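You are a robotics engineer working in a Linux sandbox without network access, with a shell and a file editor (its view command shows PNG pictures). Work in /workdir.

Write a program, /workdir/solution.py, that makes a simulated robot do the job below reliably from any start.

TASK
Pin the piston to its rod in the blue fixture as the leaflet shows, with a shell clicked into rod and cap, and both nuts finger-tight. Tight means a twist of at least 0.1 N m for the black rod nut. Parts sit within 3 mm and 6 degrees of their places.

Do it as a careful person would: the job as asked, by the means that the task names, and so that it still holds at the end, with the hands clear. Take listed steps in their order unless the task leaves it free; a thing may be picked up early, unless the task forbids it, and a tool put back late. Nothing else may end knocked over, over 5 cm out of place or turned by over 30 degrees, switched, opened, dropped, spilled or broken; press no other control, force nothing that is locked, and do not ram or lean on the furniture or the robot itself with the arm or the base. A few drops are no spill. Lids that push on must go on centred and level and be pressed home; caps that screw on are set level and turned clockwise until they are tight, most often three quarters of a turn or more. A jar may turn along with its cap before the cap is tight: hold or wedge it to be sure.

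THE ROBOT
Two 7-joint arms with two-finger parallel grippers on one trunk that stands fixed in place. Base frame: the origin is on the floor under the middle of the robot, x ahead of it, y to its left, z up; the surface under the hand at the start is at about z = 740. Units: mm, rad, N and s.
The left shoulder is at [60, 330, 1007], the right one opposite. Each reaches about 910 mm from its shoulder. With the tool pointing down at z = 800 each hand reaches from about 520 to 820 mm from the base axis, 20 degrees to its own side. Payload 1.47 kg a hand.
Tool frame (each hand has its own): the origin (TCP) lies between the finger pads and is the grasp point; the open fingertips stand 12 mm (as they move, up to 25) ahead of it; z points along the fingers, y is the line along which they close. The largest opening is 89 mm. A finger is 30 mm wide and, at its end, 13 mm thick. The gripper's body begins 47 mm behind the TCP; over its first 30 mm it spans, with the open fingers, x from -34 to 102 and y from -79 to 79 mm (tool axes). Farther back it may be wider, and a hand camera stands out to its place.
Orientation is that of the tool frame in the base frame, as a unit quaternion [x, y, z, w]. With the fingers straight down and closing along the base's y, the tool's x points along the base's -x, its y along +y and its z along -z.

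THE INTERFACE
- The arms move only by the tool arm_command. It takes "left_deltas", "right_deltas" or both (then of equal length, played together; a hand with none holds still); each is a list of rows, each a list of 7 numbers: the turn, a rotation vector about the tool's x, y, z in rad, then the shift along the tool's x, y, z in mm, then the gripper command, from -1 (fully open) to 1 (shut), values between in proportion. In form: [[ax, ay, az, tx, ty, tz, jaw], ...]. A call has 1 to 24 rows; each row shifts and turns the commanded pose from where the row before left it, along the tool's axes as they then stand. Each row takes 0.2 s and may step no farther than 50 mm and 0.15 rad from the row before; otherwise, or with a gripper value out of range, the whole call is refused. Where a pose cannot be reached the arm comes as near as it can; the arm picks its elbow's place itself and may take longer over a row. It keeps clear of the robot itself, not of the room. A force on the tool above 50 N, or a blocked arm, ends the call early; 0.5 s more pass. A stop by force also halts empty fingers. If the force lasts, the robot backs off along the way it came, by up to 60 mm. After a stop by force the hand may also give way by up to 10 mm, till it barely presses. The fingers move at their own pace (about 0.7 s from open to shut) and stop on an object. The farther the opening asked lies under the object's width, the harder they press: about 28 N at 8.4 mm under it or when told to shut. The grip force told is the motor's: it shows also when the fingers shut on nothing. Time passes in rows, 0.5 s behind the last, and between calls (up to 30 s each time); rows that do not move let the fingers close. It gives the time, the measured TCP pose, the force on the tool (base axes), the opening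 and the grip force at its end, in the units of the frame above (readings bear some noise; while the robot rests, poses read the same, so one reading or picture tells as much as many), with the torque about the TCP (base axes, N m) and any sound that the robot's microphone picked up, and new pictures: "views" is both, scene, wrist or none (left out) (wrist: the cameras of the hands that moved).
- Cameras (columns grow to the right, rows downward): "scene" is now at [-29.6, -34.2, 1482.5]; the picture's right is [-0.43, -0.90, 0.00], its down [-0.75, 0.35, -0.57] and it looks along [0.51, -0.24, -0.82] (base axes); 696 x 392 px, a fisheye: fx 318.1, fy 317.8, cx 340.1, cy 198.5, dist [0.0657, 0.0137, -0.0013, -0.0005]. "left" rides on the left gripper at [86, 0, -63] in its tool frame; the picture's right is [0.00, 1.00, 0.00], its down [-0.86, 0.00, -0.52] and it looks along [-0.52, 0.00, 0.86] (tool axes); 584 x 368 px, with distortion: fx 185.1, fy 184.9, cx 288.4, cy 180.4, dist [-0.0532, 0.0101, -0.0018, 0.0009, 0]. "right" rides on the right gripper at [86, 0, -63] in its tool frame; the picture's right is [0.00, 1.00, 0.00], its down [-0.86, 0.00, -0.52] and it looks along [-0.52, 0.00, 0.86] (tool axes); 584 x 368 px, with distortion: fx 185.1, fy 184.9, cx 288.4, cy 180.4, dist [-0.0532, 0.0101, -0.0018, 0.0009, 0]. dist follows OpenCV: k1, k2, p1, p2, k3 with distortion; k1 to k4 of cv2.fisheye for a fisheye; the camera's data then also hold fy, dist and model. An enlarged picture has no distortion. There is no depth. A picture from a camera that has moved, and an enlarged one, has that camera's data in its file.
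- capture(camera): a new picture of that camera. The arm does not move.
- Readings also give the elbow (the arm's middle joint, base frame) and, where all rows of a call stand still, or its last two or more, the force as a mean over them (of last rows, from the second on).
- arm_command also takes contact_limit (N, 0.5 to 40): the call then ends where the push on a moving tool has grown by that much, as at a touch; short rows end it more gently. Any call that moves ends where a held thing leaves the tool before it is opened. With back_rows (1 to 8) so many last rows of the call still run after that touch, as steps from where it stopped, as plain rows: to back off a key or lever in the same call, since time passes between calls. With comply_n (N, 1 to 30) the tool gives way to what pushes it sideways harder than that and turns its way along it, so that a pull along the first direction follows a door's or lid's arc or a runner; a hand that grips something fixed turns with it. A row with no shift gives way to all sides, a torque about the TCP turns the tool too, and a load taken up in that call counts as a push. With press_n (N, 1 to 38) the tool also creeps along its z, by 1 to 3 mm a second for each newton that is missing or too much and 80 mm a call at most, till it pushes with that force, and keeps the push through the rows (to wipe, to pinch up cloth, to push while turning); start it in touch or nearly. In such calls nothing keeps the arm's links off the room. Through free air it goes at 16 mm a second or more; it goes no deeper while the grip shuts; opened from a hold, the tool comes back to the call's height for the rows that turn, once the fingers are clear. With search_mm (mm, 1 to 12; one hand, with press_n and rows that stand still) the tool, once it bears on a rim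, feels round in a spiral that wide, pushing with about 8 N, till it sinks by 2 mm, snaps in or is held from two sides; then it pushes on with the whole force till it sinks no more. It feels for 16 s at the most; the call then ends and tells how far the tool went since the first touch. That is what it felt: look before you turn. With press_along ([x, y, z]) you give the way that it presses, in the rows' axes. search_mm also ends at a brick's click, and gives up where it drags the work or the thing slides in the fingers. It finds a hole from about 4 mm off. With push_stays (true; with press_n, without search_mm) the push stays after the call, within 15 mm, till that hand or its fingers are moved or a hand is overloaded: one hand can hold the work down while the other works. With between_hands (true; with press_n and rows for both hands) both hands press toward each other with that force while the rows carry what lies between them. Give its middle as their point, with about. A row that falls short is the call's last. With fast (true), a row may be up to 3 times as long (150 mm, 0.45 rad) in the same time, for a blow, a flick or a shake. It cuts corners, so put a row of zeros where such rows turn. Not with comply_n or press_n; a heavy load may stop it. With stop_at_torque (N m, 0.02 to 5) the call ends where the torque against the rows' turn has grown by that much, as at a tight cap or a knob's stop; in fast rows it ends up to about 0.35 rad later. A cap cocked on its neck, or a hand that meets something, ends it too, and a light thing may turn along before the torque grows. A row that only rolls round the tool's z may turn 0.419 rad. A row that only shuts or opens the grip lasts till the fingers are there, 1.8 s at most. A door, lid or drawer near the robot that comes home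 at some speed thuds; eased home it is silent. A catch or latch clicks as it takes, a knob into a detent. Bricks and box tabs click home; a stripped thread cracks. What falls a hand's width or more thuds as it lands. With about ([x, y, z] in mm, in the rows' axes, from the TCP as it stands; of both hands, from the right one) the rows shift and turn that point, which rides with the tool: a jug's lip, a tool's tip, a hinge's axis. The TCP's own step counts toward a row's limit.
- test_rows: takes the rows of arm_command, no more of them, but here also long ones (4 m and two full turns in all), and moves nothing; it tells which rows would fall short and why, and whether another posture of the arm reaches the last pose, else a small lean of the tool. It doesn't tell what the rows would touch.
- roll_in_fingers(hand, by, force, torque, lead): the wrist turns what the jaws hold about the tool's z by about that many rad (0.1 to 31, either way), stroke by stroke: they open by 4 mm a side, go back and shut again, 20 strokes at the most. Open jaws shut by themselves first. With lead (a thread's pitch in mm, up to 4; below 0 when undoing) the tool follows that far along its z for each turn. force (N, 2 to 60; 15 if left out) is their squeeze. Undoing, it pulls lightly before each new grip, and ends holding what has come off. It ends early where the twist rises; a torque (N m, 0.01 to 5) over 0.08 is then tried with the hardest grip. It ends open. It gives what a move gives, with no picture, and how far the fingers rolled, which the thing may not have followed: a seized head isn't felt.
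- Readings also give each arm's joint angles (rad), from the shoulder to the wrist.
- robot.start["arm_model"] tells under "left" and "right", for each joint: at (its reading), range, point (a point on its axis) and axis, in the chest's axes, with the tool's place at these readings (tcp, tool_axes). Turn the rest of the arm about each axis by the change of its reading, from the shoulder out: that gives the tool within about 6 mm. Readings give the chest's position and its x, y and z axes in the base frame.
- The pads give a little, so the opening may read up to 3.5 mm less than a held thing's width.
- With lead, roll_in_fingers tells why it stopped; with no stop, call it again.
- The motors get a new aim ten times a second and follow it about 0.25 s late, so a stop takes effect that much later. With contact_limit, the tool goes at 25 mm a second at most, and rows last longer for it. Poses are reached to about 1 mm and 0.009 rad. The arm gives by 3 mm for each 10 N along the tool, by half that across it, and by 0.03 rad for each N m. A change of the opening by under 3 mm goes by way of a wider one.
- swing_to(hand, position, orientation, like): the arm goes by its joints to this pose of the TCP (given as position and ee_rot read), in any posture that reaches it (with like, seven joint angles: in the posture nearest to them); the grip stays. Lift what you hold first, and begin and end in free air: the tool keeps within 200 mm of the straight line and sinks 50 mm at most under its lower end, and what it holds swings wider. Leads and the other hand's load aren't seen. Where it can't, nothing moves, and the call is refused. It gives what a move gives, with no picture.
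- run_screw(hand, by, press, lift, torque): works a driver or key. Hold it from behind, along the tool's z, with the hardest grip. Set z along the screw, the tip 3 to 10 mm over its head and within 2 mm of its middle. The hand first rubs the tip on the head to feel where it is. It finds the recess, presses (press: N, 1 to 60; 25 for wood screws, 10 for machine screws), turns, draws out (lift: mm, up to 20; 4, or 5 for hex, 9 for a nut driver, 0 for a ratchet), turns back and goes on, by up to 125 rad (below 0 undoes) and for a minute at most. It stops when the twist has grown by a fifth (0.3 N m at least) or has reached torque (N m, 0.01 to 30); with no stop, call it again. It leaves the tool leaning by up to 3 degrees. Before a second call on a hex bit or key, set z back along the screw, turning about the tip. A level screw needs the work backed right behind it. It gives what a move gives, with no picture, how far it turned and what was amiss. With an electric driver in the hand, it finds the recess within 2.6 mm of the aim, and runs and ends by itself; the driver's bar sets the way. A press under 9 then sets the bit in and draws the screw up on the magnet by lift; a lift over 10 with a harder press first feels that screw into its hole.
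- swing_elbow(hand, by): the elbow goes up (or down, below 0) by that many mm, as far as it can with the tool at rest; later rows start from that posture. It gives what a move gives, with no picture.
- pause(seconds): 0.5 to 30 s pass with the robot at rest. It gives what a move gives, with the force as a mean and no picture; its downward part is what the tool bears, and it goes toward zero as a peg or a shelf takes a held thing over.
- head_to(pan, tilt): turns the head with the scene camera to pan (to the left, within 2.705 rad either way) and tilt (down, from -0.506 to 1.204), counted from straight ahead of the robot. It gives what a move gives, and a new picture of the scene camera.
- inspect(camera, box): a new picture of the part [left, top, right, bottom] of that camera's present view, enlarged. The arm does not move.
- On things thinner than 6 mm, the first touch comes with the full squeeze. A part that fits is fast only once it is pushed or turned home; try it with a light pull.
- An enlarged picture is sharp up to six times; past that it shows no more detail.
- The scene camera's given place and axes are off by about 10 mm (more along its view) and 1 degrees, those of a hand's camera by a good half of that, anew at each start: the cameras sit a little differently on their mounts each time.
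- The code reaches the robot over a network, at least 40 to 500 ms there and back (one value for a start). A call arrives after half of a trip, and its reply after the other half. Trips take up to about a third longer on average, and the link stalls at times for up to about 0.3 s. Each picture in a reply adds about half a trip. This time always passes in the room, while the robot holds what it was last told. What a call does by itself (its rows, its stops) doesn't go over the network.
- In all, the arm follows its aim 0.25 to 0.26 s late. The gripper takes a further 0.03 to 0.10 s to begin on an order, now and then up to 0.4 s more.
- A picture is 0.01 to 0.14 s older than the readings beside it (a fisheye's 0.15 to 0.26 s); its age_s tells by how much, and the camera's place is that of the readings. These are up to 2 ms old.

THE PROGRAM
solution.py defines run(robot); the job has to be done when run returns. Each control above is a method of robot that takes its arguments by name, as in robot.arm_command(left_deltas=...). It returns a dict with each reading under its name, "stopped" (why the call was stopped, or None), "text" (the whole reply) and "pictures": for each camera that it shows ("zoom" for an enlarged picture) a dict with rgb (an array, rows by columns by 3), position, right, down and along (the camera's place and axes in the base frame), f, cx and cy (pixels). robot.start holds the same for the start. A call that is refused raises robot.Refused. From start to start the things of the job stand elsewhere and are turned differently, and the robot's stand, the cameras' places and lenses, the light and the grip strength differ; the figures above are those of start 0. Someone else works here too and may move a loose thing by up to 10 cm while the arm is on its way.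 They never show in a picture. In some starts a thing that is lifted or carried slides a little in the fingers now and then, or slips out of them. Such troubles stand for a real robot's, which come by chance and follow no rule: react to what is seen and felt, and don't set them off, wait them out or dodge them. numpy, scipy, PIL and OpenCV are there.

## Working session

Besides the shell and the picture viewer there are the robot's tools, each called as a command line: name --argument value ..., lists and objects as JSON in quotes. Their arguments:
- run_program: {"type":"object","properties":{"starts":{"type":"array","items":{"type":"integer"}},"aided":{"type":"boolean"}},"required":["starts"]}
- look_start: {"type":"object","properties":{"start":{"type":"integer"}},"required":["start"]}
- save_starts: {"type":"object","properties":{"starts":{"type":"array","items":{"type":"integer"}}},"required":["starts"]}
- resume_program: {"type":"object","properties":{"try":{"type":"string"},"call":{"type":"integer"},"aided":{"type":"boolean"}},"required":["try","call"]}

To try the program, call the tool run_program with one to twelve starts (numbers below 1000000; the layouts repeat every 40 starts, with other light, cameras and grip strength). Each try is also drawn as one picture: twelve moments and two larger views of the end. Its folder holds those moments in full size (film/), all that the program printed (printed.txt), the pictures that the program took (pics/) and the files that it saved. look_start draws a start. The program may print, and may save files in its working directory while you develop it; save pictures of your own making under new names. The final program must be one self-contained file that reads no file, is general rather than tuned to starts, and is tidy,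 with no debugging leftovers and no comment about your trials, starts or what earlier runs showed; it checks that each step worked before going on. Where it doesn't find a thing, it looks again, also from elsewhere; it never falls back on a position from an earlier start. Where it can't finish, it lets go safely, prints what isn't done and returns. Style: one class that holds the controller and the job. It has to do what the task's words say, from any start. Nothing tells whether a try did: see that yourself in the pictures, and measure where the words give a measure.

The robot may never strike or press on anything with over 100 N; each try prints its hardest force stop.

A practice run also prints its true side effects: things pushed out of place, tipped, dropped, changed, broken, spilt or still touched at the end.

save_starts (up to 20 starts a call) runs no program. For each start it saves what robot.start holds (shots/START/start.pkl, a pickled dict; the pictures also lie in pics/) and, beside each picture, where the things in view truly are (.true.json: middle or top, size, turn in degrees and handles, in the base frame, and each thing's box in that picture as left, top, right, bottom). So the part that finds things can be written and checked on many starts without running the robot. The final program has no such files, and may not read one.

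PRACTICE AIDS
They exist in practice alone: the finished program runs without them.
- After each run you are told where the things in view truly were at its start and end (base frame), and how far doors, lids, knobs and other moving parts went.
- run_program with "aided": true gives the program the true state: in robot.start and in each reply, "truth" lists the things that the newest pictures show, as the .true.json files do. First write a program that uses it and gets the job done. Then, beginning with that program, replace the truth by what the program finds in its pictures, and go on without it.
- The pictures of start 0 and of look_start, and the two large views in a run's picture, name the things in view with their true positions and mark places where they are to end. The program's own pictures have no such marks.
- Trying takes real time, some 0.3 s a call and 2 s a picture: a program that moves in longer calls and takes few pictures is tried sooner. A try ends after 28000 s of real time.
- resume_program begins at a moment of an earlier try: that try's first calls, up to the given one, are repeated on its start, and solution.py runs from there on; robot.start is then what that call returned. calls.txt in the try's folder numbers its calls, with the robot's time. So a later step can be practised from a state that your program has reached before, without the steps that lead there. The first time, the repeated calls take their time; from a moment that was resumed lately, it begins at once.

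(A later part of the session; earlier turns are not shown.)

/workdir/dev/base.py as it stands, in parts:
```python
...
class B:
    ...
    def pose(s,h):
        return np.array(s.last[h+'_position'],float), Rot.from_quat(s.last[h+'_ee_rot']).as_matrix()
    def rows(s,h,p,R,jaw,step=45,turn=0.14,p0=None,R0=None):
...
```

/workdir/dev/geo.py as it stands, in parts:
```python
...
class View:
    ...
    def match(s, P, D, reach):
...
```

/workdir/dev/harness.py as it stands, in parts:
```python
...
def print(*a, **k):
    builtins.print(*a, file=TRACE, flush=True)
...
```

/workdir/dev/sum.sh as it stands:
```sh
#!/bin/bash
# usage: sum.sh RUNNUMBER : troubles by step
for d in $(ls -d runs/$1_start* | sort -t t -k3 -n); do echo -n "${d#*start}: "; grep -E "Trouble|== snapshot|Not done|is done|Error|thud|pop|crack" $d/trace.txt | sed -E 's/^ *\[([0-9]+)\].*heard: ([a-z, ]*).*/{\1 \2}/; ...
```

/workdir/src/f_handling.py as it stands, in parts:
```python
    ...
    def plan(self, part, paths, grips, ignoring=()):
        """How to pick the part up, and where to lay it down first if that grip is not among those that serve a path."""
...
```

```bash
cd /workdir && bash dev/sum.sh 036; ls runs/036_start100; cat runs/036_start100/printed.txt | tail -5
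```

```text
100:  |piston |rod |pin |push_pin |rod |cap |cap |nut |nut |nut The job is done. 
101:  |piston |rod |pin |push_pin |rod |cap |cap |nut |nut |nut The job is done. 
102:  |piston |rod |pin |push_pin |rod |cap |cap |nut |nut |nut The job is done. 
103:  |piston |rod |pin |push_pin |rod |cap |cap {395 thud} cap has slipped. @395 cap has slipped. @414 cap has slipped. @437 |nut |nut |nut The job is done. 
104:  |piston |rod |pin pin does not go in. @313 |push_pin |rod |cap |cap |nut |nut |nut The job is done. 
105:  |piston piston has slipped. @94 |rod rod does not go down between the bosses. @240 |pin |push_pin |rod shell is not where it should be. @439 |cap cap has slipped. @509 cap has slipped. @579 cap has slipped. @611 |cap |nut {863 thud } nut has slipped. @863 |nut |nut The job is done. 
106:  |piston |rod |pin |push_pin |rod |cap |cap |nut |nut |nut The job is done. 
107:  |piston piston does not come to its stop. @127 piston has slipped. @179 |rod |pin |push_pin |rod fingers missed the shell. @407 |cap cap has slipped. @478 |cap |nut |nut |nut The job is done. 
108:  |piston |rod |pin |push_pin |rod |cap shell has slid in the fingers. @336 shell has slipped. @380 |cap |nut |nut {636 thud } nut has slipped. @636 nut has slipped. @677 |nut The job is done. 
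109:  |piston piston is not where it should be. @66 |rod |pin |push_pin |rod |cap |cap |nut |nut |nut The job is done. 
110:  |piston piston does not come to its stop. @151 piston is not where it should be. @188 |rod rod has slipped. @262 rod has slipped. @298 |pin pin has slipped. @398 |push_pin |rod |cap |cap |nut |nut |nut The job is done. 
111:  |piston |rod |pin |push_pin |rod |cap |cap cap does not sit right. @452 |nut |nut |nut The job is done. 
calls.txt
film
film.png
log.pkl
pics
printed.txt
solution.py
state_lambda6.pkl
state_lambda7.pkl
state_lambda8.pkl
state_line_cap4.pkl
state_line_rod3.pkl
state_make_room0.pkl
state_push_pin3.pkl
state_seat_cap5.pkl
state_seat_pin2.pkl
state_seat_piston0.pkl
state_seat_rod1.pkl
trace.txt
```

```bash
cd /workdir && cat dev/seg.sh; W=210 bash dev/seg.sh 036_start104 262 316
```

```text
#!/bin/bash
# usage: seg.sh RUN FROM TO : all trace lines between two call numbers
sed 's/  */ /g; s/; the commanded pose[^|]*//; s/\[ /[/g; s/ \]/]/g; s/, .press_along.: \[[^]]*\]//; s/.contact_limit.: /lim /; s/stopped in row/row/' runs/$1/trace.txt | awk -v a=$2 -v b=$3 '{ if (match($0,/^ ?\[[0-9]+\]/)) { n=substr($0,RSTART,RLENGTH); gsub(/[^0-9]/,"",n); cur=n+0 } if (cur>=a && cur<=b && $0 !~ /inspect/) print }' | cut -c1-${W:-200}
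 [262] t418 swing n0 at [-209.57 39.79 134.36] F[-0.4 0.6 -1.2] M[0.04 -0.05 -0.01] gap 17.6 dq 0.02 q [0.18 -0.42 0.73 2.83 -0.79 0.94 0.66] 
 [263] t419 swing n0 at [-177.18 61.71 132.86] F[-0.4 -0.2 -1.2] M[0.03 0. 0.02] gap 17.6 dq 0.02 q [0.28 -0.37 0.49 2.81 -0.96 0.77 0.46] 
 [264] t420 swing n0 at [-152.29 74.92 126.86] F[-0.8 0.1 -0.3] M[0.02 0.01 -0.01] gap 17.6 dq 0.01 q [0.42 -0.31 0.2 2.8 -1.17 0.62 0.28] 
 [265] t422 swing n0 at [-137.19 79.73 114.36] F[0.5 0. -0.5] M[0.01 0.01 0.01] gap 17.6 dq 0.03 q [0.52 -0.26 -0.04 2.78 -1.36 0.46 0.09] 
 [266] t423 swing n0 at [-131.69 75.03 98.26] F[-0.5 -0.3 -0.8] M[0.04 0.01 -0.03] gap 17.6 dq 0.04 q [0.64 -0.2 -0.31 2.77 -1.58 0.3 -0.08] 
 [267] t424 swing n0 at [-107.89 86.24 96.76] F[-0.4 0.4 0.3] M[0.01 0.02 0.01] gap 17.6 dq 0.08 q [0.72 -0.09 -0.48 2.65 -1.81 0.12 -0.19] 
 [268] t426 swing n0 at [-97.29 74.24 89.06] F[-0.7 0.4 -0.3] M[-0.01 0.07 -0.05] gap 17.6 dq 0.24 q [0.68 0.01 -0.54 2.55 -2.06 -0.05 -0.29] 
 [269] t427 swing n0 at [-96.07 40.15 83.86] F[-0.8 0.5 0.1] M[-0.02 0.05 0.] gap 17.6 dq 0.09 q [0.97 0.13 -0.9 2.42 -2.41 -0.23 -0.27] 
 [270] t428 swing n0 at [-101.75 -18.36 93.16] F[0.6 0.3 -0.5] M[0. 0.01 -0.02] gap 17.6 dq 0.02 q [1.15 0.24 -1.19 2.32 -2.6 -0.42 -0.44] 
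 [271] t430 arm_c n2 at [-123.26 1.03 66.46] F[-0.3 0.2 -1.] M[0.01 0.04 -0.02] gap 17.6 
>> hand pin share 0.89 n277 change [0.05 0.08 -0.56 0.3 0.28 0.68] at [-87.7 0.71 52.44 0.05 0.2 -0.48] [([-86.5, 0.1, 49.8], 91.0, 97)]
 [273] t432 arm_c n2 at [-107.06 -0.66 44.16] F[-0.4 0.2 -0.4] M[-0.04 0.06 0.] gap 17.6 
 [274] t433 arm_c n1 at [-103.76 0.34 44.96] F[-1. -1. -1.1] M[0.01 0.06 -0.02] gap 17.6 
 [275] t434 arm_c n1 at [-99.56 -0.46 44.56] F[-2.5 0.2 -0.2] M[0. 0.05 0.] gap 17.6 
 [276] t435 arm_c n1 at [-99.46 -0.66 44.76] F[-6.9 0.2 0.1] M[0.06 0.11 0.03] gap 17.6 
 glide err [-2.39 -0.84 -0.46 -0.08 0.52 0.01]
 [277] t437 arm_c n24 {lim 5} at [-99.66 -0.56 44.06] F[-0.8 -0.5 -0.6] M[0. 0.04 -0.01] gap 17.6 row 2 : TOUCH
>> felt True pin [-63.78 -0.57 30.21 -0.21 0.16 0.1]
 [278] t438 arm_c n1 at [-99.76 -0.56 43.76] F[-5.6 -0.2 0.5] M[-0.03 0.07 0.02] gap 17.6 
>> hand pin share 0.90 n280 change [-1.01 -0.06 0.03 -0.03 5.19 0.98] at [-64.23 -1.01 27.25 0.36 5.02 -0.76] [([-63.5, -1.9, 27.8], 92.0, 97)]
 [280] t440 arm_c n1 at [-100.36 -0.96 42.76] F[-9.4 -0.7 -1.5] M[-0.04 0.3 -0.05] gap 17.6 
 glide err [-1.76 -1.03 -3.13 -0.08 0.93 0.09]
 [281] t442 arm_c n24 {lim 5} at [-100.56 -0.86 44.96] F[-1.8 0.2 -1.2] M[0.01 0.05 -0.01] gap 17.6 row 3 : TOUCH
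>> felt True pin [-63.25 -0.77 31.56 -0.18 0.57 0.06]
 [282] t443 arm_c n1 at [-100.36 -0.46 45.56] F[-4.7 -0.2 0.1] M[0.05 0.06 -0.01] gap 17.6 
>> hand pin share 0.93 n277 change [0.16 0.26 -0.5 0.03 -0.16 0.09] at [-63.3 -0.04 32.87 0.17 0.08 0.04] [([-62.5, -0.9, 30.8], 92.0, 97)]
 [284] t445 arm_c n1 at [-100.77 0.24 42.46] F[-8.6 -0.9 1.9] M[0. 0.03 0.] gap 17.6 
 glide err [-2.19 0.25 -0.18 0.19 -0. -0.01]
 [285] t446 arm_c n24 {lim 5} at [-100.47 0.04 43.56] F[0.2 0.2 -0.9] M[0.01 0.11 0.02] gap 17.6 row 4 : TOUCH
>> felt True pin [-62.99 0.26 31.15 -0.2 -0.25 0.14]
 [286] t447 arm_c n1 at [-100.37 -0.26 43.86] F[-5.6 0.7 0.7] M[0. 0.07 0.01] gap 17.6 
>> hand pin share 0.87 n275 change [0.68 0.04 -0.2 0.08 0.49 0.13] at [-63.78 -0.09 30.79 -0.12 0.59 0.01] [([-63.5, -0.9, 28.8], 92.0, 97)]
 [288] t449 arm_c n1 at [-100.87 0.44 42.46] F[-7.5 -1.3 0.1] M[-0.03 0.09 -0.08] gap 17.6 
 glide err [-2.34 -0.91 -1.48 -0.17 -0.03 -0.17]
 [289] t451 arm_c n24 {lim 5} at [-100.87 1.64 42.76] F[-1.4 -0.7 -1.] M[0.01 0.08 -0.01] gap 17.6 row 2 : TOUCH
>> felt True pin [-63.51 1.74 30.23 -0.06 0.08 -0.15]
 [290] t452 arm_c n1 at [-100.58 1.94 43.36] F[-5.1 0.8 0.1] M[-0.01 0.08 0.] gap 17.6 
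>> hand pin share 0.84 n265 change [0.77 0.18 -0.23 0.18 0.52 0.54] at [-64.09 1.83 30.44 -0.24 0.48 -0.66] [([-63.5, 2.1, 28.8], 92.0, 96)]
 [292] t454 arm_c n1 at [-100.88 1.34 42.75] F[-6.8 1. -0.5] M[0.05 0.12 0.11] gap 17.6 
 [293] t455 arm_c n1 at [-100.78 0.34 43.25] F[-8.5 3.1 -0.6] M[0.06 0.22 0.18] gap 17.6 
 glide err [-2.28 1.87 -0.56 0.11 0.55 0.18]
 [294] t456 arm_c n24 {lim 5} at [-100.78 -1.26 43.65] F[-1.4 0.1 -0.6] M[0.01 0.05 0.05] gap 17.6 row 2 : TOUCH
>> felt True pin [-63.48 -0.96 31.18 -0.22 0.18 0.1]
 [295] t457 arm_c n1 at [-100.78 -1.76 44.15] F[-4.4 1.2 0.1] M[0.05 0.08 0.06] gap 17.6 
>> hand pin share 0.88 n268 change [0.5 -0.07 -0.21 -0.02 -0.24 -0.03] at [-63.89 -1.64 32.04 0.11 -0.42 -0.14] [([-63.5, -1.9, 29.8], 93.0, 96)]
 [297] t459 arm_c n1 at [-100.68 -1.76 44.24] F[-6.2 -0.4 0.7] M[-0.02 0.04 -0.03] gap 17.6 
 [298] t460 arm_c n1 at [-100.58 0.34 43.04] F[-11.2 -3.6 3.5] M[-0.08 0.12 -0.16] gap 17.6 
 glide err [-2.15 -0.96 -2.17 0.07 0.25 -0.12]
 [299] t462 arm_c n24 {lim 5} at [-100.68 0.94 44.04] F[-3.1 -0.5 -0.6] M[0.02 0.07 -0.03] gap 17.6 row 4 : TOUCH
>> felt True pin [-63.44 1.16 31.6 -0.07 0.14 -0.03]
 [300] t463 arm_c n1 at [-100.58 1.44 44.24] F[-7.3 -0.3 0.7] M[-0.04 0.07 -0.06] gap 17.6 
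>> hand pin share 0.87 n264 change [0.47 -0.03 -0.31 0.07 0.3 0.21] at [-64.01 1.41 31.54 -0.03 0.66 -0.36] [([-63.5, 1.1, 29.8], 92.0, 96)]
 [302] t465 arm_c n1 at [-100.49 0.13 44.05] F[-8.5 0.8 -0.1] M[0.03 0.22 0.07] gap 17.6 
 glide err [-2.15 1.73 -1.22 0.14 0.19 0.46]
 [303] t467 arm_c n24 {lim 5} at [-100.79 -0.27 44.85] F[-0.9 -1.2 0.1] M[-0.02 0.04 -0.02] gap 17.6 row 3 : TOUCH
>> felt True pin [-63.6 0.37 32.47 0.03 -0.03 0.43]
 [304] t468 arm_c n1 at [-98.09 -1.07 45.75] F[0.2 0. -0.4] M[-0.02 -0.03 -0.02] gap 17.6 
>> hand pin share 0.91 n274 change [-0.1 -0.23 -0.22 -0.19 0.69 -0.36] at [-60.88 -0.36 33.69 0.14 -0.17 0.86] [([-60.5, -0.9, 31.8], 93.0, 95)]
 [306] t470 arm_c n1 at [-97.9 0.72 43.96] F[0.3 -0.7 2.9] M[-0.03 -0.2 -0.04] gap 17.6 
 glide err [0.52 -0.53 1.66 -0.12 -0.49 -0.13]
 [307] t472 arm_c n24 {lim 5} at [-94.5 1.63 42.76] F[0.6 -0.6 0.3] M[0. -0.03 -0.01] gap 17.6 row 6 : TOUCH
>> felt True pin [-57.18 1.92 30.68 -0.04 -0.24 0.01]
 [308] t473 arm_c n1 at [-98.6 0.82 42.86] F[-0.1 0. -0.6] M[0.02 0.01 0.06] gap 17.6 
>> hand pin share 0.95 n268 change [0.45 0.15 0.15 0.09 -0.53 -0.03] at [-61.54 1.24 30.72 -0.12 -0.66 0.] [([-60.5, 1.1, 30.8], 92.0, 91)]
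 [310] t475 arm_c n1 at [-97.7 -1.47 43.26] F[0.3 0.4 -0.5] M[0.01 0.02 0.] gap 17.6 
 glide err [0.51 0.03 0.34 0.09 -0.36 -0.08]
 [311] t478 arm_c n24 {lim 5} at [-94.4 -1.46 43.56] F[-0.6 0.2 -0.1] M[-0.01 -0.02 -0.01] gap 17.6 row 6 : TOUCH
>> felt True pin [-57.37 -1.18 30.63 0.06 0.11 0.03]
 [312] t479 arm_c n1 at [-97.4 -2.26 43.66] F[0.6 0.2 -0.5] M[0.03 0.05 0.02] gap 17.6 
>> hand pin share 0.98 n305 change [-0.4 0.11 -0.09 1.48 1.75 -2.37] at [-60.46 -1.48 29.88 -2.36 1.8 1.49] [([-60.5, -2.9, 30.8], 92.0, 92)]
Trouble: the pin does not go in.
== snapshot trouble313 call 313
 [314] t481 arm_c n1 at [-97.4 -2.57 43.66] F[-0.1 0.4 -1.] M[-0.01 0.03 0.01] gap 17.6 
 [315] t482 arm_c n1 at [-107.5 -0.18 44.96] F[-0.3 -0.4 -1.5] M[0. -0.01 -0.01] gap 17.6 
 [316] t483 arm_c n2 at [-121.7 1.31 64.46] F[0. 0.5 -0.7] M[0. 0.03 0.] gap 17.6 
```

```bash
cd /workdir && W=210 bash dev/seg.sh 036_start107 108 130;  echo; W=210 bash dev/seg.sh 036_start110 132 153
```

```text
 [108] t146 arm_c n7 {lim 5} at [-135.47 26.32 41.38] F[0.1 0.5 0.2] M[-0.01 -0.01 0.01] gap 88.8 
 [109] t148 arm_c n2 {lim 5} at [-133.97 26.41 38.98] F[0.3 -0.5 -0.8] M[0. 0.02 -0.02] gap 88.8 
 [110] t149 arm_c n1 at [-133.87 26.11 39.18] F[0.5 -0.2 0.7] M[-0.03 0.02 -0.05] gap 71.7 
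 [111] t150 arm_c n3 at [-135.17 27.02 78.48] F[-1.1 0.9 -2.9] M[0.01 0.03 0.01] gap 71.7 
>> hand piston share 0.88 n504 change [-0.04 0.07 0.15 -0.21 -0.1 -0.01] at [-129.19 26.59 39. 0.01 -0.4 173.57] [([-129.5, 26.0, 64.6], -96.0, 0)]
 [113] t153 arm_c n2 at [-134.38 26.52 107.98] F[-0.4 0. -2.8] M[0.01 -0.02 0.04] gap 71.7 
 [114] t154 swing n0 at [-127.49 21.6 107.68] F[0.7 0.3 -2.5] M[0.01 -0.02 0.] gap 71.7 dq 0.19 q [0.24 0.06 -0.18 2.47 -1.75 0.08 -1.2] 
 [115] t156 swing n0 at [-118.41 15.78 107.98] F[0.4 -0.4 -2.2] M[-0.04 -0.03 -0.01] gap 71.7 dq 0.03 q [0.56 0.1 -0.57 2.49 -1.39 -0.04 -1.55] 
 [116] t157 swing n0 at [-111.62 9.36 108.18] F[-0.4 -0.2 -1.9] M[-0.04 0.04 -0.02] gap 71.7 dq 0.13 q [0.73 0.15 -0.79 2.5 -1.24 -0.18 -1.71] 
 [117] t158 swing n0 at [-104.84 4.64 107.58] F[0.5 0.6 -2.7] M[-0.04 0. -0.01] gap 71.7 dq 0.07 q [0.96 0.22 -1.02 2.58 -0.87 -0.31 -2.07] 
 [118] t159 swing n0 at [-98.15 0.92 108.18] F[0.1 0.2 -2.9] M[-0.03 -0.02 -0.01] gap 71.7 dq 0.02 q [1.19 0.34 -1.16 2.64 -0.52 -0.41 -2.42] 
 [119] t160 arm_c n2 at [-80.45 0.17 83.98] F[-0.6 0.1 -2.6] M[-0.01 -0.02 -0.05] gap 71.7 
>> hand piston share 0.86 n506 change [0.78 0.32 -0.13 -0.09 0.13 -0.06] at [-75.07 0.43 44.13 -0.11 0.26 0.24] [([-74.6, -0.2, 70.6], -90.0, 1)]
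 [121] t162 arm_c n3 at [-68.06 0.25 45.57] F[-2. 0.8 0.6] M[-0.06 0.01 -0.06] gap 71.7 
 [122] t163 arm_c n2 at [-47.36 -0.01 46.87] F[-3.5 -0.1 5.6] M[0.03 0.07 0.04] gap 71.7 
 [123] t164 arm_c n2 at [-44.06 -0.42 46.97] F[-5.3 0. 10.2] M[0.17 0.18 0.03] gap 71.7 
 [124] t165 arm_c n2 at [-38.76 -0.13 46.87] F[-2.8 -0.3 9.5] M[0.25 0.17 0.09] gap 71.7 
 glide err [1.65 -0.1 2.07 0.11 -0.19 0.35]
 [125] t167 arm_c n8 {lim 12} at [-26.96 -0.47 46.57] F[0.1 -1.5 0.2] M[0.08 -0.06 -0.02] gap 71.7 row 5 : TOUCH
>> felt True piston [-20.45 -0.47 7.21 -0.01 -0.45 -0.21]
 [126] t168 arm_c n6 {lim 3} at [-26.96 0.03 46.37] F[-1.3 0.2 1.] M[-0.06 0.05 -0.01] gap 71.7 row 3 : TOUCH
>> felt True piston [-20.45 0.11 7.01 0.09 -0.45 -0.16]
 [127] t171 arm_c n13 {lim 8} at [-15.36 -0.4 46.57] F[0.4 0. 0.1] M[-0.04 -0.01 0.01] gap 71.7 
>> felt False piston [-8.85 -0.33 7.21 0.09 -0.45 -0.16]
Trouble: the piston does not come to its stop.
== snapshot trouble127 call 127
 [128] t172 arm_c n1 at [-15.36 -0.4 46.57] F[-0.5 0.2 -0.1] M[0.04 0.01 0.01] gap 71.7 
 [129] t174 arm_c n7 at [-80.86 0.58 85.67] F[0.7 0.2 -2.3] M[0. 0.02 -0.01] gap 71.7 
>> hand piston share 0.50 n507 change [0.73 -0.24 -0.08 -0.23 0.55 -0.2] at [-75.62 0.45 45.7 0.09 0.62 0.14] [([-80.6, -0.2, 68.6], -92.0, 1)]

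>> hand piston share 0.90 n717 change [0.58 0.18 0.37 -0.04 -0.06 -0.11] at [-233.3 -146.53 39.5 0.14 -0.17 72.4] [([-234.3, -145.9, 65.0], -17.0, 0)]
 [133] t196 arm_c n4 at [-213.7 -84.82 127.77] F[-0.2 -0.4 -2.4] M[0.02 -0.01 0.02] gap 71.7 
 [134] t197 swing n0 at [-187.53 -49.18 119.46] F[-0.1 -0.1 -2.3] M[0.02 0. 0.04] gap 71.7 dq 0.01 q [1.45 0.33 -1.44 2.48 -0.65 0.91 2.02] 
 [135] t199 swing n0 at [-179.01 -43.29 105.36] F[0.1 0.1 -1.8] M[-0.01 0.01 -0.02] gap 71.7 dq 0.02 q [1.22 -0.01 -1.35 2.46 -0.65 0.9 1.73] 
 [136] t200 swing n0 at [-158.93 -48.83 129.86] F[0.9 -0.1 -2.3] M[-0.03 -0.01 0.01] gap 71.7 dq 0.04 q [0.99 -0.29 -1.26 2.44 -0.59 0.85 1.4] 
 [137] t201 swing n0 at [-141. -37.87 122.56] F[-0.1 0.3 -2.2] M[-0.02 0.01 0.] gap 71.7 dq 0.01 q [0.9 -0.3 -1.21 2.54 -0.68 0.6 1.29] 
 [138] t202 swing n0 at [-129.27 -21.1 120.76] F[-0.2 -0.2 -2.] M[-0.03 0. -0.03] gap 71.7 dq 0.04 q [0.72 -0.25 -1.07 2.64 -0.67 0.33 1.11] 
 [139] t203 swing n0 at [-125.23 -0.71 121.66] F[-0.4 -0.4 -2.1] M[0.01 0.01 0.] gap 71.7 dq 0.02 q [0.65 -0.24 -1.05 2.74 -0.75 0.07 0.99] 
 [140] t205 swing n0 at [-105.53 -3.25 102.16] F[0.2 0.1 -3.3] M[0.01 0. 0.02] gap 71.7 dq 0.25 q [0.58 0.02 -0.98 2.71 -0.8 -0.17 0.56] 
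 [141] t206 swing n0 at [-88.73 -0.98 102.06] F[0.1 0.3 -2.1] M[-0.02 0.03 -0.01] gap 71.7 dq 0.04 q [0.25 0.13 -0.69 2.69 -0.79 -0.41 0.49] 
 [142] t207 swing n0 at [-77.63 -1.21 101.76] F[0.5 -0.5 -2.1] M[0.03 0. 0.01] gap 71.7 dq 0.02 q [0.16 0.25 -0.62 2.69 -0.74 -0.64 0.41] 
 [143] t208 arm_c n1 at [-78.52 1. 85.06] F[-0.8 -0.1 -2.6] M[0.01 0.02 0.02] gap 71.7 
>> hand piston share 0.90 n718 change [-0.48 -0.54 -0.13 0.03 -0.03 -0.12] at [-74.49 1.57 47.3 -0.11 -0.12 0.38] [([-75.0, 1.8, 73.0], 90.0, 0)]
 [145] t210 arm_c n3 at [-65.63 -0.83 44.15] F[-2. 1.5 5.4] M[0.05 0.18 -0.05] gap 71.7 
 [146] t212 arm_c n2 at [-45.74 -2.37 45.25] F[-4.1 0.9 8.9] M[0.07 0.08 0.03] gap 71.7 
 [147] t213 arm_c n2 at [-42.14 -1.68 44.95] F[-5.6 -1.8 14.5] M[0.02 0.21 0.06] gap 71.7 
 [148] t214 arm_c n2 at [-37.43 0.31 44.85] F[-3.4 -2. 15.3] M[0.05 0.22 0.11] gap 71.7 
 glide err [1.12 0.45 1.91 -0.19 -0.19 0.02]
 [149] t215 arm_c n8 {lim 12} at [-29.73 1.69 42.95] F[-0.1 0.5 -1.] M[-0.09 -0.07 -0.01] gap 71.0 row 4 : TOUCH
>> felt True piston [-25.19 1.78 5.43 -0.09 -0.3 0.07]
 [150] t217 arm_c n6 {lim 3} at [-29.33 1.59 42.95] F[-0.3 -1.1 -0.9] M[0.04 -0.01 0.] gap 71.0 row 4 : TOUCH
>> felt True piston [-24.79 1.68 5.43 -0.09 -0.3 0.07]
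 [151] t220 arm_c n13 {lim 8} at [-17.03 0.97 42.95] F[-0.2 -2.3 -1.7] M[-0.09 0.07 0.] gap 71.0 
>> felt False piston [-12.49 0.98 5.43 -0.19 -0.3 0.02]
Trouble: the piston does not come to its stop.
== snapshot trouble151 call 151
 [152] t221 arm_c n1 at [-17.03 0.97 42.85] F[-0.3 -1.6 -1.3] M[-0.06 0.01 0.06] gap 71.0 
 [153] t223 arm_c n7 at [-78.93 -0.4 83.25] F[0.3 -0.1 -1.7] M[0.01 -0.01 0.01] gap 71.0 
```

```bash
cd /workdir && W=190 bash dev/seg.sh 036_start105 222 241 | grep -v swing; echo; W=190 bash dev/seg.sh 036_start111 424 470 | grep -v swing
```

```text
 [230] t360 arm_c n1 at [-60.62 0.47 202.75] F[-0.8 0.3 -4.5] M[-0.01 0.09 -0.01] gap 80.2 
>> hand rod share 0.72 n306 change [-2.62 1.36 1.5 1.12 3.57 0.78] at [-49.63 -0.98 202.78 1.37 -3.51 0.46] [([-45.3, 0.1, 152.4], -89.0, 3)]
 [232] t363 arm_c n3 at [-61.42 1.06 205.12] F[0. 0. -4.4] M[0.03 0.03 0.01] gap 80.2 
>> hand rod share 0.78 n379 change [-0.28 0.56 0.1 0.04 -0.05 0.19] at [-50.31 -0.67 204.76 -0.01 -0.13 0.16] [([-49.3, -0.9, 154.4], -90.0, 2)]
 [234] t366 arm_c n4 at [-11.63 0.54 199.2] F[-0.1 0.5 -3.5] M[0.01 0.07 -0.02] gap 80.2 
 [235] t367 arm_c n1 at [-11.23 1.44 193.2] F[1.2 0.4 -5.] M[0.04 0.03 0.02] gap 80.2 
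 [236] t368 arm_c n2 at [-11.23 1.14 187.4] F[0.5 -0.4 -3.7] M[0. 0.01 -0.01] gap 80.2 
 [237] t369 arm_c n1 at [-10.83 2.44 185.5] F[0.2 0.2 -3.7] M[-0.01 0.03 0.01] gap 80.2 
 glide err [0.38 1.31 0.04 -0.18 -0.08 -0.33]
 [238] t373 arm_c n13 {lim 4} at [-10.93 1.34 165.4] F[-0.3 0.2 -3.9] M[0. 0.06 -0.03] gap 80.2 
>> felt False rod [0.27 0.05 165.26 -0.18 -0.15 -0.33]
 [239] t374 arm_c n11 {lim 6} at [-10.93 0.84 162.4] F[-2.1 -0.4 -3.3] M[0. 0.1 0.02] gap 80.2 row 4 : TOUCH
>> felt True rod [0.29 -0.33 162.23 0.26 -0.04 0.3]
>> hand rod share 0.79 n379 change [0.37 -0.01 -0.16 0.05 0.09 0.24] at [0.35 -0.33 162.63 0.5 -0.13 0.21] [([1.7, -0.9, 112.4], -90.0, 1)]
Trouble: the rod does not go down between the bosses.
== snapshot trouble240 call 240
 [241] t377 arm_c n1 at [-10.82 0.72 162.62] F[-0.5 1. -4.2] M[0.03 0.04 0.05] gap 80.2 

 [424] t650 arm_c n2 {lim 5} at [-169.76 47.77 20.02] F[0.3 -0.3 0.3] M[-0.01 0.02 -0.01] gap 88.7 
 [425] t652 arm_c n1 at [-169.76 47.47 20.32] F[-0.8 0.7 -0.6] M[-0.02 -0.05 0.03] gap 80.2 
 [426] t653 arm_c n3 at [-171.56 48.17 60.12] F[0.3 0. -2.4] M[0.01 0. 0.01] gap 80.2 
>> hand cap share 0.82 n427 change [0.21 -0.63 -0.67 0.07 -0.2 -0.03] at [-170.97 69.74 50.26 -69.23 69.28 69.41] [([-170.3, 56.1, 52.1], 180.0, 90)]
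 [428] t656 arm_c n1 at [-170.27 40.76 78.72] F[-0.7 0.3 -2.6] M[0.01 0.03 -0.01] gap 80.2 
 [436] t666 arm_c n3 at [-9.05 -1.19 236.81] F[0.9 -0.1 -2.5] M[-0.02 0.02 -0.03] gap 80.2 
>> hand cap share 0.92 n425 change [0.25 -0.21 -0.76 -0.04 0.06 -0.04] at [0.93 -1.14 214.91 0.43 179.78 -0.31] [([1.6, -0.3, 230.1], -90.0, 180)]
>> see rod share 0.91 n451 change [-0.71 0.07 0.04 -0.02 0.28 -0.1] at [-0.27 -0.45 153.85 0.03 -0.03 -0.48] [([0.5, 0.7, 108.1], -90.0, 0)]
 [439] t668 arm_c n1 at [-10.26 -1.28 227.02] F[-0.1 -0.9 -2.4] M[0.01 0.02 0.04] gap 80.2 
 [440] t669 arm_c n1 at [-10.96 -0.58 223.22] F[1. 0.7 -2.9] M[-0.01 0.05 0.02] gap 80.2 
 [441] t670 arm_c n1 at [-11.96 0.42 221.62] F[0.7 0.8 -2.7] M[-0.02 0.03 0.] gap 80.2 
 glide err [-1.18 0.8 0.73 0.03 -0.19 0.01]
 [442] t676 arm_c n24 {lim 5} at [-11.66 0.12 185.62] F[-0.5 0.3 -2.6] M[-0.01 0.02 -0.01] gap 80.2 
 [443] t679 arm_c n9 {lim 5} at [-11.66 1.22 176.12] F[0. 0.1 0.8] M[-0.1 0.05 0.02] gap 80.2 row 9 : TOUCH
>> felt True cap [-1.09 1.05 154.02 0.94 179.78 -0.2]
 [444] t680 arm_c n1 at [-11.76 1.12 176.12] F[-0.6 -0.4 -0.2] M[0.02 0. 0.] gap 88.7 
 [445] t682 arm_c n5 at [-73.85 1.66 198.32] F[0.5 -0.5 -0.2] M[-0.02 -0.02 0.03] gap 88.7 
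 [446] t683 arm_c n2 at [-74.35 1.46 246.92] F[0.3 1. -0.1] M[0.02 -0.02 0.01] gap 88.7 
>> see cap share 0.94 n277 change [-0.54 1.59 2.15 -0.33 0.04 0.3] at [-0.81 1.15 156.01 -0.28 -179.99 0.48] [([-0.4, 1.7, 169.1], -90.0, 180)]
Trouble: the cap does not sit right.
== snapshot trouble452 call 452
 [453] t693 arm_c n5 at [-130.19 28.18 348.52] F[1. -0.4 -0.5] M[0. -0.04 -0.02] gap 88.7 
 [454] t694 arm_c n1 at [-130.19 28.18 348.32] F[-0.8 -0.2 0.] M[-0.05 0.02 0.05] gap 88.7 
>> survey nut[-273. 193. 5.] nut[-82. -137. 5.]
 [460] t699 arm_c n5 at [-39.75 0.48 281.11] F[-0.8 -0.8 0.7] M[0.03 0.05 0.01] gap 88.7 
>> see cap share 0.94 n274 change [-0.63 1.74 2.09 -0.46 0.18 0.32] at [-0.9 1.3 155.95 -0.24 -179.85 0.68] [([-0.4, 1.7, 169.1], -90.0, 180)]
 [462] t702 arm_c n1 at [-39.65 0.58 281.51] F[-0.5 -0.2 -0.4] M[-0.02 -0.02 -0.02] gap 30.4 
 [463] t706 arm_c n15 at [-0.75 2.2 254.21] F[0.7 0. 0.] M[0.01 0.02 -0.02] gap 30.4 
>> see cap share 0.67 n294 change [-0.15 -1.14 -0.3 0.03 -0.02 0.01] at [-1.05 0.15 155.65 -0.23 -179.86 0.63] [([-0.4, 1.7, 169.1], -90.0, 180)]
 [465] t708 arm_c n2 at [-1.85 1.7 232.31] F[-0.2 -0.1 -0.3] M[-0.03 -0.01 0.] gap 30.4 
 [466] t709 arm_c n2 at [-0.25 0.5 228.31] F[0.6 1. -1.] M[0. 0.02 0.01] gap 30.4 
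 [467] t710 arm_c n1 at [0.05 0.6 225.61] F[-0.1 0.7 -1.3] M[-0.02 0. 0.] gap 30.4 
 glide err [0.94 -0.04 0.37 -0. 0.13 -0.27]
 [468] t712 arm_c n7 {lim 5} at [-1.45 0.6 193.41] F[-0.1 -1.4 1.] M[-0.02 0. -0.02] gap 30.4 
 [469] t714 arm_c n3 {lim 5} at [-0.75 0.3 190.81] F[0.2 -0.9 -0.3] M[-0.03 -0.01 -0.02] gap 30.4 
 [470] t715 arm_c n1 at [-0.25 0.5 190.91] F[-1. 1. 0.] M[0.02 0.04 0.] gap 20.0 
```

```bash
cd /workdir && for r in "105 480 612" "103 380 440"; do set -- $r; W=170 bash dev/seg.sh 036_start$1 $2 $3 | grep -E "plan|Trouble|hand cap|thud|left the|survey|HUNT"; echo; done; W=190 bash dev/seg.sh 036_start103 408 415;  W=190 bash dev/seg.sh 036_start105 572 580
```

```text
>> survey cap[-7. 253. 14.] shell[-172. 163. 11.] nut[-178. 106. 5.] nut[-16. -131. 5.]
>> plan cap cost 1.7 t20a58D -> t20a-150D 1.3s
>> hand cap share 0.95 n411 change [0.16 -0.1 -0.36 -0.42 -0.07 0.1] at [-7.43 253.08 68.33 0.03 0.24 -122.12] [([-7.3, 253.1, 54.4], 148.0, 0)]
 [509] t779 arm_c n7 at [-65.88 143.49 61.64] F[-0.1 -0.3 0.3] M[0. 0. 0.01] gap 0.0 row 7 : the held thing left the tool
Trouble: the cap has slipped.
>> survey cap[-14. 230. 10.](TURNED) shell[-172. 163. 11.] nut[-177. 106. 5.] nut[-16. -131. 5.]
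>> plan cap cost 10.4 t20a55D -> LAY[-177.02 22.17 10. -90.71 52.39 90.71] 4.7s
>> hand cap share 0.80 n410 change [0.07 -0.03 0.15 -0.18 -0.16 0.06] at [-5.26 241.49 47.68 -42.96 82.34 43.16] [([-12.3, 230.1, 48.4], 145.0, 90)]
>> hand cap share 0.84 n410 change [-0.09 0.02 0.46 0.07 -0.03 0.03] at [-177.85 22.21 48.84 -90.94 52.06 90.51] [([-170.3, 9.1, 49.4], -150.0, 90)]
>> survey cap[-170. 10. 10.](TURNED) shell[-172. 163. 11.] nut[-177. 106. 5.] nut[-16. -131. 5.]
>> plan cap cost 4.9 t30a-60D -> t60a60U 1.5s
>> hand cap share 0.96 n411 change [-0.03 0.04 0.13 0.15 0.18 0.02] at [-176.32 23.75 48.84 -46.81 -80.59 -46.98] [([-168.3, 11.1, 49.4], -150.0, 90)]
 [579] t888 swing n0 at [-179.71 36.73 88.88] F[0.4 1.3 0.2] M[0. -0.04 0.01] gap 0.3 dq 0.17 q [1.75 0.3 -1.34 2.47 -0.37 0.59 -1.32] stopped : the held thing left the t
Trouble: the cap has slipped.
>> survey cap[-152. -3. 10.](TURNED) shell[-172. 163. 11.] nut[-177. 106. 5.] nut[-16. -131. 5.]
>> plan cap cost 8.3 t30a133D -> t60a60U 1.8s
Trouble: the cap has slipped.
 [612] t941 arm_c n1 at [-142.32 -11.57 61.87] F[0.7 0.4 0.3] M[0.02 0.01 -0.01] gap 0.0 row 1 : the held thing left the tool

>> hand cap share 0.94 n619 change [0.29 -0.44 -0.01 -0.13 0.22 0.] at [-152.08 100.8 67.84 -0.04 -0.07 -159.58] [([-150.9, 100.7, 55.0], 111.0, 0)]
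 [395] t518 swing n0 at [-187.84 82.2 126.91] F[0. -0.1 0.2] M[-0.02 0. -0.01] gap 69.4 dq 0.08 q [0.46 0.12 -0.01 2.22 -0.52 1.11 -0.81] heard: thud
Trouble: the cap has slipped.
 [396] t518 arm_c n1 at [-187.94 82.3 126.81] F[0. 0. -0.9] M[0. 0.03 0.04] gap 0.3 row 1 : the held thing left the tool
>> survey cap[-187. 72. 10.](TURNED) nut[-238. 170. 5.] nut[-265. -95. 5.]
>> plan cap cost 5.4 t20a90D -> t70a-0U 0.5s
 [414] t545 arm_c n3 at [-186.86 63.32 60.41] F[0.3 0. 1.] M[0.01 -0.01 -0.01] gap 0.1 row 3 : the held thing left the tool
Trouble: the cap has slipped.
>> survey cap[-187. 73. 10.](TURNED) nut[-238. 170. 5.] nut[-265. -95. 5.]
>> plan cap cost 6.1 t20a90U -> t70a-0D 0.6s
Trouble: the cap has slipped.
 [438] t578 arm_c n1 at [-186.88 65.32 60.21] F[0.3 -0.1 -0.3] M[0. 0.02 -0.01] gap 0.0 row 1 : the held thing left the tool

 [408] t537 arm_c n2 at [-187.78 49.32 59.31] F[0.1 -0.1 0.] M[-0.01 0.01 -0.02] gap 89.0 
 [409] t538 arm_c n1 at [-185.97 51.11 56.31] F[0.7 0.5 0.6] M[0.01 0. -0.02] gap 89.0 
 [410] t539 arm_c n1 at [-187.07 51.22 53.31] F[0.6 0.2 0.6] M[0.04 -0.01 -0.01] gap 89.0 
 glide err [0.04 0.05 0.15 0.28 -0.26 0.29]
 [411] t541 arm_c n7 {lim 5} at [-186.46 61.62 23.51] F[0.5 -0.5 0.7] M[0. -0.02 -0.01] gap 89.0 
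 [412] t542 arm_c n3 {lim 5} at [-187.16 63.52 19.81] F[0.4 0.5 0.7] M[0.04 0.05 -0.02] gap 89.0 
 [413] t544 arm_c n1 at [-186.86 63.42 20.11] F[-0.9 0.2 0.2] M[-0.06 -0.01 0.01] gap 79.8 
 [414] t545 arm_c n3 at [-186.86 63.32 60.41] F[0.3 0. 1.] M[0.01 -0.01 -0.01] gap 0.1 row 3 : the held thing left the tool
Trouble: the cap has slipped.
== snapshot trouble414 call 414
 [415] t546 arm_c n1 at [-186.86 63.32 60.21] F[-0.1 -0.8 -0.4] M[-0.03 -0.01 0.02] gap 0.1 
 [572] t877 arm_c n1 at [-183.3 36.23 53.78] F[0.9 0.6 0.1] M[0.01 0. 0.04] gap 88.7 
 glide err [0.2 1.27 0.66 -0.12 0.11 0.22]
 [573] t880 arm_c n7 {lim 5} at [-175.91 21.43 25.88] F[-0.3 -0.4 -0.1] M[0.01 0. -0.01] gap 88.7 
 [574] t881 arm_c n3 {lim 5} at [-174.71 20.33 22.78] F[0.8 0.8 -0.5] M[-0.03 0.04 -0.01] gap 88.7 
 [575] t883 arm_c n1 at [-175.11 20.23 22.98] F[0.8 1. -0.3] M[-0.01 0.01 0.] gap 79.9 
 [576] t884 arm_c n3 at [-174.91 21.23 62.18] F[-0.6 1.3 -2.7] M[0.02 0.01 -0.02] gap 79.9 
>> hand cap share 0.96 n411 change [-0.03 0.04 0.13 0.15 0.18 0.02] at [-176.32 23.75 48.84 -46.81 -80.59 -46.98] [([-168.3, 11.1, 49.4], -150.0, 90)]
 [578] t887 arm_c n2 at [-181.91 34.53 89.68] F[0.5 0.5 0.5] M[0.02 0. 0.] gap 80.6 
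 [579] t888 swing n0 at [-179.71 36.73 88.88] F[0.4 1.3 0.2] M[0. -0.04 0.01] gap 0.3 dq 0.17 q [1.75 0.3 -1.34 2.47 -0.37 0.59 -1.32] stopped : the held thing left the tool
Trouble: the cap has slipped.
== snapshot trouble579 call 579
 [580] t890 arm_c n1 at [-179.71 36.63 88.88] F[0.6 -0.1 0.] M[0. -0.01 0.02] gap 0.3 
```

```bash
cd /workdir && cat > /tmp/slips.py <<'E'
import glob,re,collections
N=collections.Counter(); S=collections.Counter(); rows=[]
for d in sorted(glob.glob('runs/02[3-7]_start*')+glob.glob('runs/036_start*')):
    try: L=open(d+'/trace.txt').read().split('\n')
    except: continue
    cur=None; pose={}
    for i,l in enumerate(L):
        m=re.match(r'>> plan (\w+) cost \S+ (\S*) t(\d+)a',l)
        if m: plan=m.groups()
        m=re.match(r'>> see (\w+) .*?\[\(\[.*?\], \S+, (\d+)\)',l)
        if m: pose[m[1]]=int(m[2])
        m=re.search(r'arm_c n1  at .* gap (\S+)',l)
        if m and re.search(r'contact_limit',L[i-1]) and 'felt' not in L[i-1] and i>3 and float(m[1])>5:
            g0=re.search(r' gap (\S+)',L[i-1])
            if g0 and float(g0[1])>float(m[1])+3:
                cur=(plan[0],round(float(m[1])/3)*3,'side' if 45<pose.get(plan[0],0)<135 else 'flat'); N[cur]+=1; k0=i
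        if 'has slipped' in l and cur: S[cur]+=1; rows.append((d,cur,plan,i-k0)); cur=None
for k in sorted(N): print(k,N[k],S[k])
for r in rows:
    if r[1][0]=='cap': print(r)
E
python3 /tmp/slips.py; grep -n "def cap_kind" -A26 src/b_models.py
```

```text
('cap', 21, 'flat') 8 1
('cap', 78, 'flat') 1 1
('cap', 81, 'flat') 45 3
('cap', 81, 'side') 38 4
('nut', 12, 'flat') 70 3
('nut', 15, 'flat') 4 0
('nut', 18, 'flat') 1 1
('pin', 18, 'side') 36 5
('pin', 57, 'side') 1 0
('piston', 72, 'flat') 60 5
('rod', 24, 'side') 9 1
('rod', 81, 'side') 39 3
('shell', 18, 'flat') 67 3
('runs/023_start4', ('cap', 81, 'flat'), ('cap', '', '60'), 5)
('runs/027_start7', ('cap', 78, 'flat'), ('cap', '', '10'), 9)
('runs/036_start103', ('cap', 81, 'flat'), ('cap', '', '60'), 14)
('runs/036_start103', ('cap', 81, 'side'), ('cap', '', '20'), 2)
('runs/036_start103', ('cap', 81, 'side'), ('cap', '', '20'), 2)
('runs/036_start105', ('cap', 81, 'flat'), ('cap', '', '20'), 5)
('runs/036_start105', ('cap', 81, 'side'), ('cap', '', '30'), 6)
('runs/036_start105', ('cap', 81, 'side'), ('cap', '', '30'), 2)
('runs/036_start107', ('cap', 21, 'flat'), ('cap', '', '20'), 5)
208:def cap_kind():
209-    bore = [(22 * np.cos(a), -22 * np.sin(a)) for a in np.linspace(0, np.pi, 17)]
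210-    pairs = [((y, z), (y, -28.15 if abs(y) < 21.9 else -CAP_HEIGHT)) for y, z in [(39.4, 0), *bore, (-39.4, 0)]]
211-    holes = [post([(4.4, z - 0.05), (4.4, z + 0.05)], (0, STUD_SPREAD)) for z in (0, -CAP_HEIGHT)]
212-    boxes = [*block_pair(-10, 10, 22, 40, -CAP_HEIGHT, 0), block(-10, 10, -22, 22, -29, -21)]
213-    offered = grips(ALONG_Y, 80, (0, 0, -11), range(-70, 71, 10), (9, 4, 0))
214-    offered += grips(ALONG_Y, 80, (0, 0, -18), range(80, 281, 10), (9, 4, 0))
215-    offered += grips(ALONG_X, 20, (0, 0, -20), (-20, 0, 20), (7, 2), cost=0.5)
216-    offered += corner_grips(ALONG_X, 20, (0, 28, -23), range(-60, 61, 10), 2)
217-    offered += grips(ALONG_X, 20, (0, 0, -20), (160, 180, 200), (10, 5))
218-    offered += grips(turn(X, 90), CAP_HEIGHT, (0, 29, -CAP_HEIGHT / 2), (70, 90, 110, -70, -90, -110), (3,), cost=6)
219-    return part_kind([band(pairs, 10), *mirrored(holes, Y)], boxes, [UPRIGHT, ON_FACE, OVERTURNED], offered, spots=6)
220-
221-
222-def shell_kind():
223-    offered = grips(ALONG_X, 17, (0, 0, -20.4), (0,), (0,), name='edges')
224-    offered += corner_grips(ALONG_X, 17, (0, 0, -20.4), (15, 30, 45), 1)
225-    offered += grips(ALONG_Y, 43, (0, 0, -3), range(-45, 46, 15), (7, 3), cost=2.5)
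226-    offered += turned_back(ON_FACE, corner_grips(ALONG_Y, 43, (0, 0, -5), range(-70, 71, 10), 2.5, ahead=12))
227-    offered += grips(ALONG_X, 17, (0, 0, -20.4), range(120, 241, 10), (4,), cost=2.5)
228-    return part_kind([tube(19.7, 21.62, -8.45, 8.45, X, arc=(181, 359), count=20)],
229-                     [block(-8.5, 8.5, -21.7, 21.7, -21.7, 0)], [UPRIGHT, ON_FACE, OVERTURNED], offered,
230-                     colour='copper')
231-
232-
233-def pin_kind():
234-    body = lathe([(5.8, -28.2), (7.8, -28.2), (9, -27), (9, 27), (7.8, 28.2), (5.8, 28.2)], X)
```

```bash
cd /workdir && ls; ls dev | tr '\n' ' '; find . /tmp -iname "*leaf*" 2>/dev/null | head; ls runs | head -12; cat runs/036_start100/printed.txt; df -h /workdir | tail -1
```

```text
dev
lay.py
pics
runs
shots
solution.py
src
start0
armview.py b1.py b2.py b3.py base.py build.py bundle.py cases.py dimfit.py drops.sh e1.py e2.py e3.py e4.py ed.py f1.py f2.py f3.py f4.py f5.py f6.py f7.py fake.py fix.pkl fix2.pkl geo.py h1.py h2.py harness.py he17.pkl inhand.py k1.py k2.py kin.py lib.py models.py mont.py nogrip.py o_14.py o_30.py o_37.py o_all.py o_find.py o_nogrip.py o_risk.py o_room.py o_shove.py o_tap.py off.py p_all.py parts.pkl plib.py refusals.pkl risk.sh room.txt seg.sh state.py sum.sh t_all.py t_collect.py t_creep.py t_drag.py t_drop.py t_fold.py t_nut.py t_prec.py t_ref.py t_swing.py tr.sh tri.py v4.py v_1.py v_2.py v_3.py v_4.py v_5.py why.py 003_start1
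004_start0
005_start0
006_start0
007_start17
008_start0
008_start11
008_start20
008_start30
009_start10
009_start12
009_start14
/dev/vda        252G  5.0G   77G   7% /
```

```bash
cd /workdir; ls pics | head -30
```

```text
m1.png
```

```bash
cd /workdir && ls runs/003_start1/pics runs/004_start0/pics | grep png | tr '\n' ' '; ls /workdir/runs | sed 's/_start.*//' | uniq | tr '\n' ' '; grep -n -i "inspect\|head_to" runs/003_start1/calls.txt runs/004_start0/calls.txt | cut -c1-160 | head -20
```

```text
000_left.png 000_scene.png 003 004 005 006 007 008 009 010 011 012 013 014 015 016 017 018 019 020 021 022 023 024 025 026 027 028 029 030 031 032 033 034 035 036 runs/004_start0/calls.txt:5:5 6.6 s inspect
runs/004_start0/calls.txt:6:6 7.0 s inspect
runs/004_start0/calls.txt:7:7 7.4 s inspect
runs/004_start0/calls.txt:8:8 7.7 s inspect
runs/004_start0/calls.txt:12:12 12.4 s inspect
runs/004_start0/calls.txt:14:14 16.5 s head_to
runs/004_start0/calls.txt:15:15 16.9 s inspectls: cannot access 'runs/004_start0/pics': No such file or directory
grep: runs/003_start1/calls.txt: No such file or directory
```

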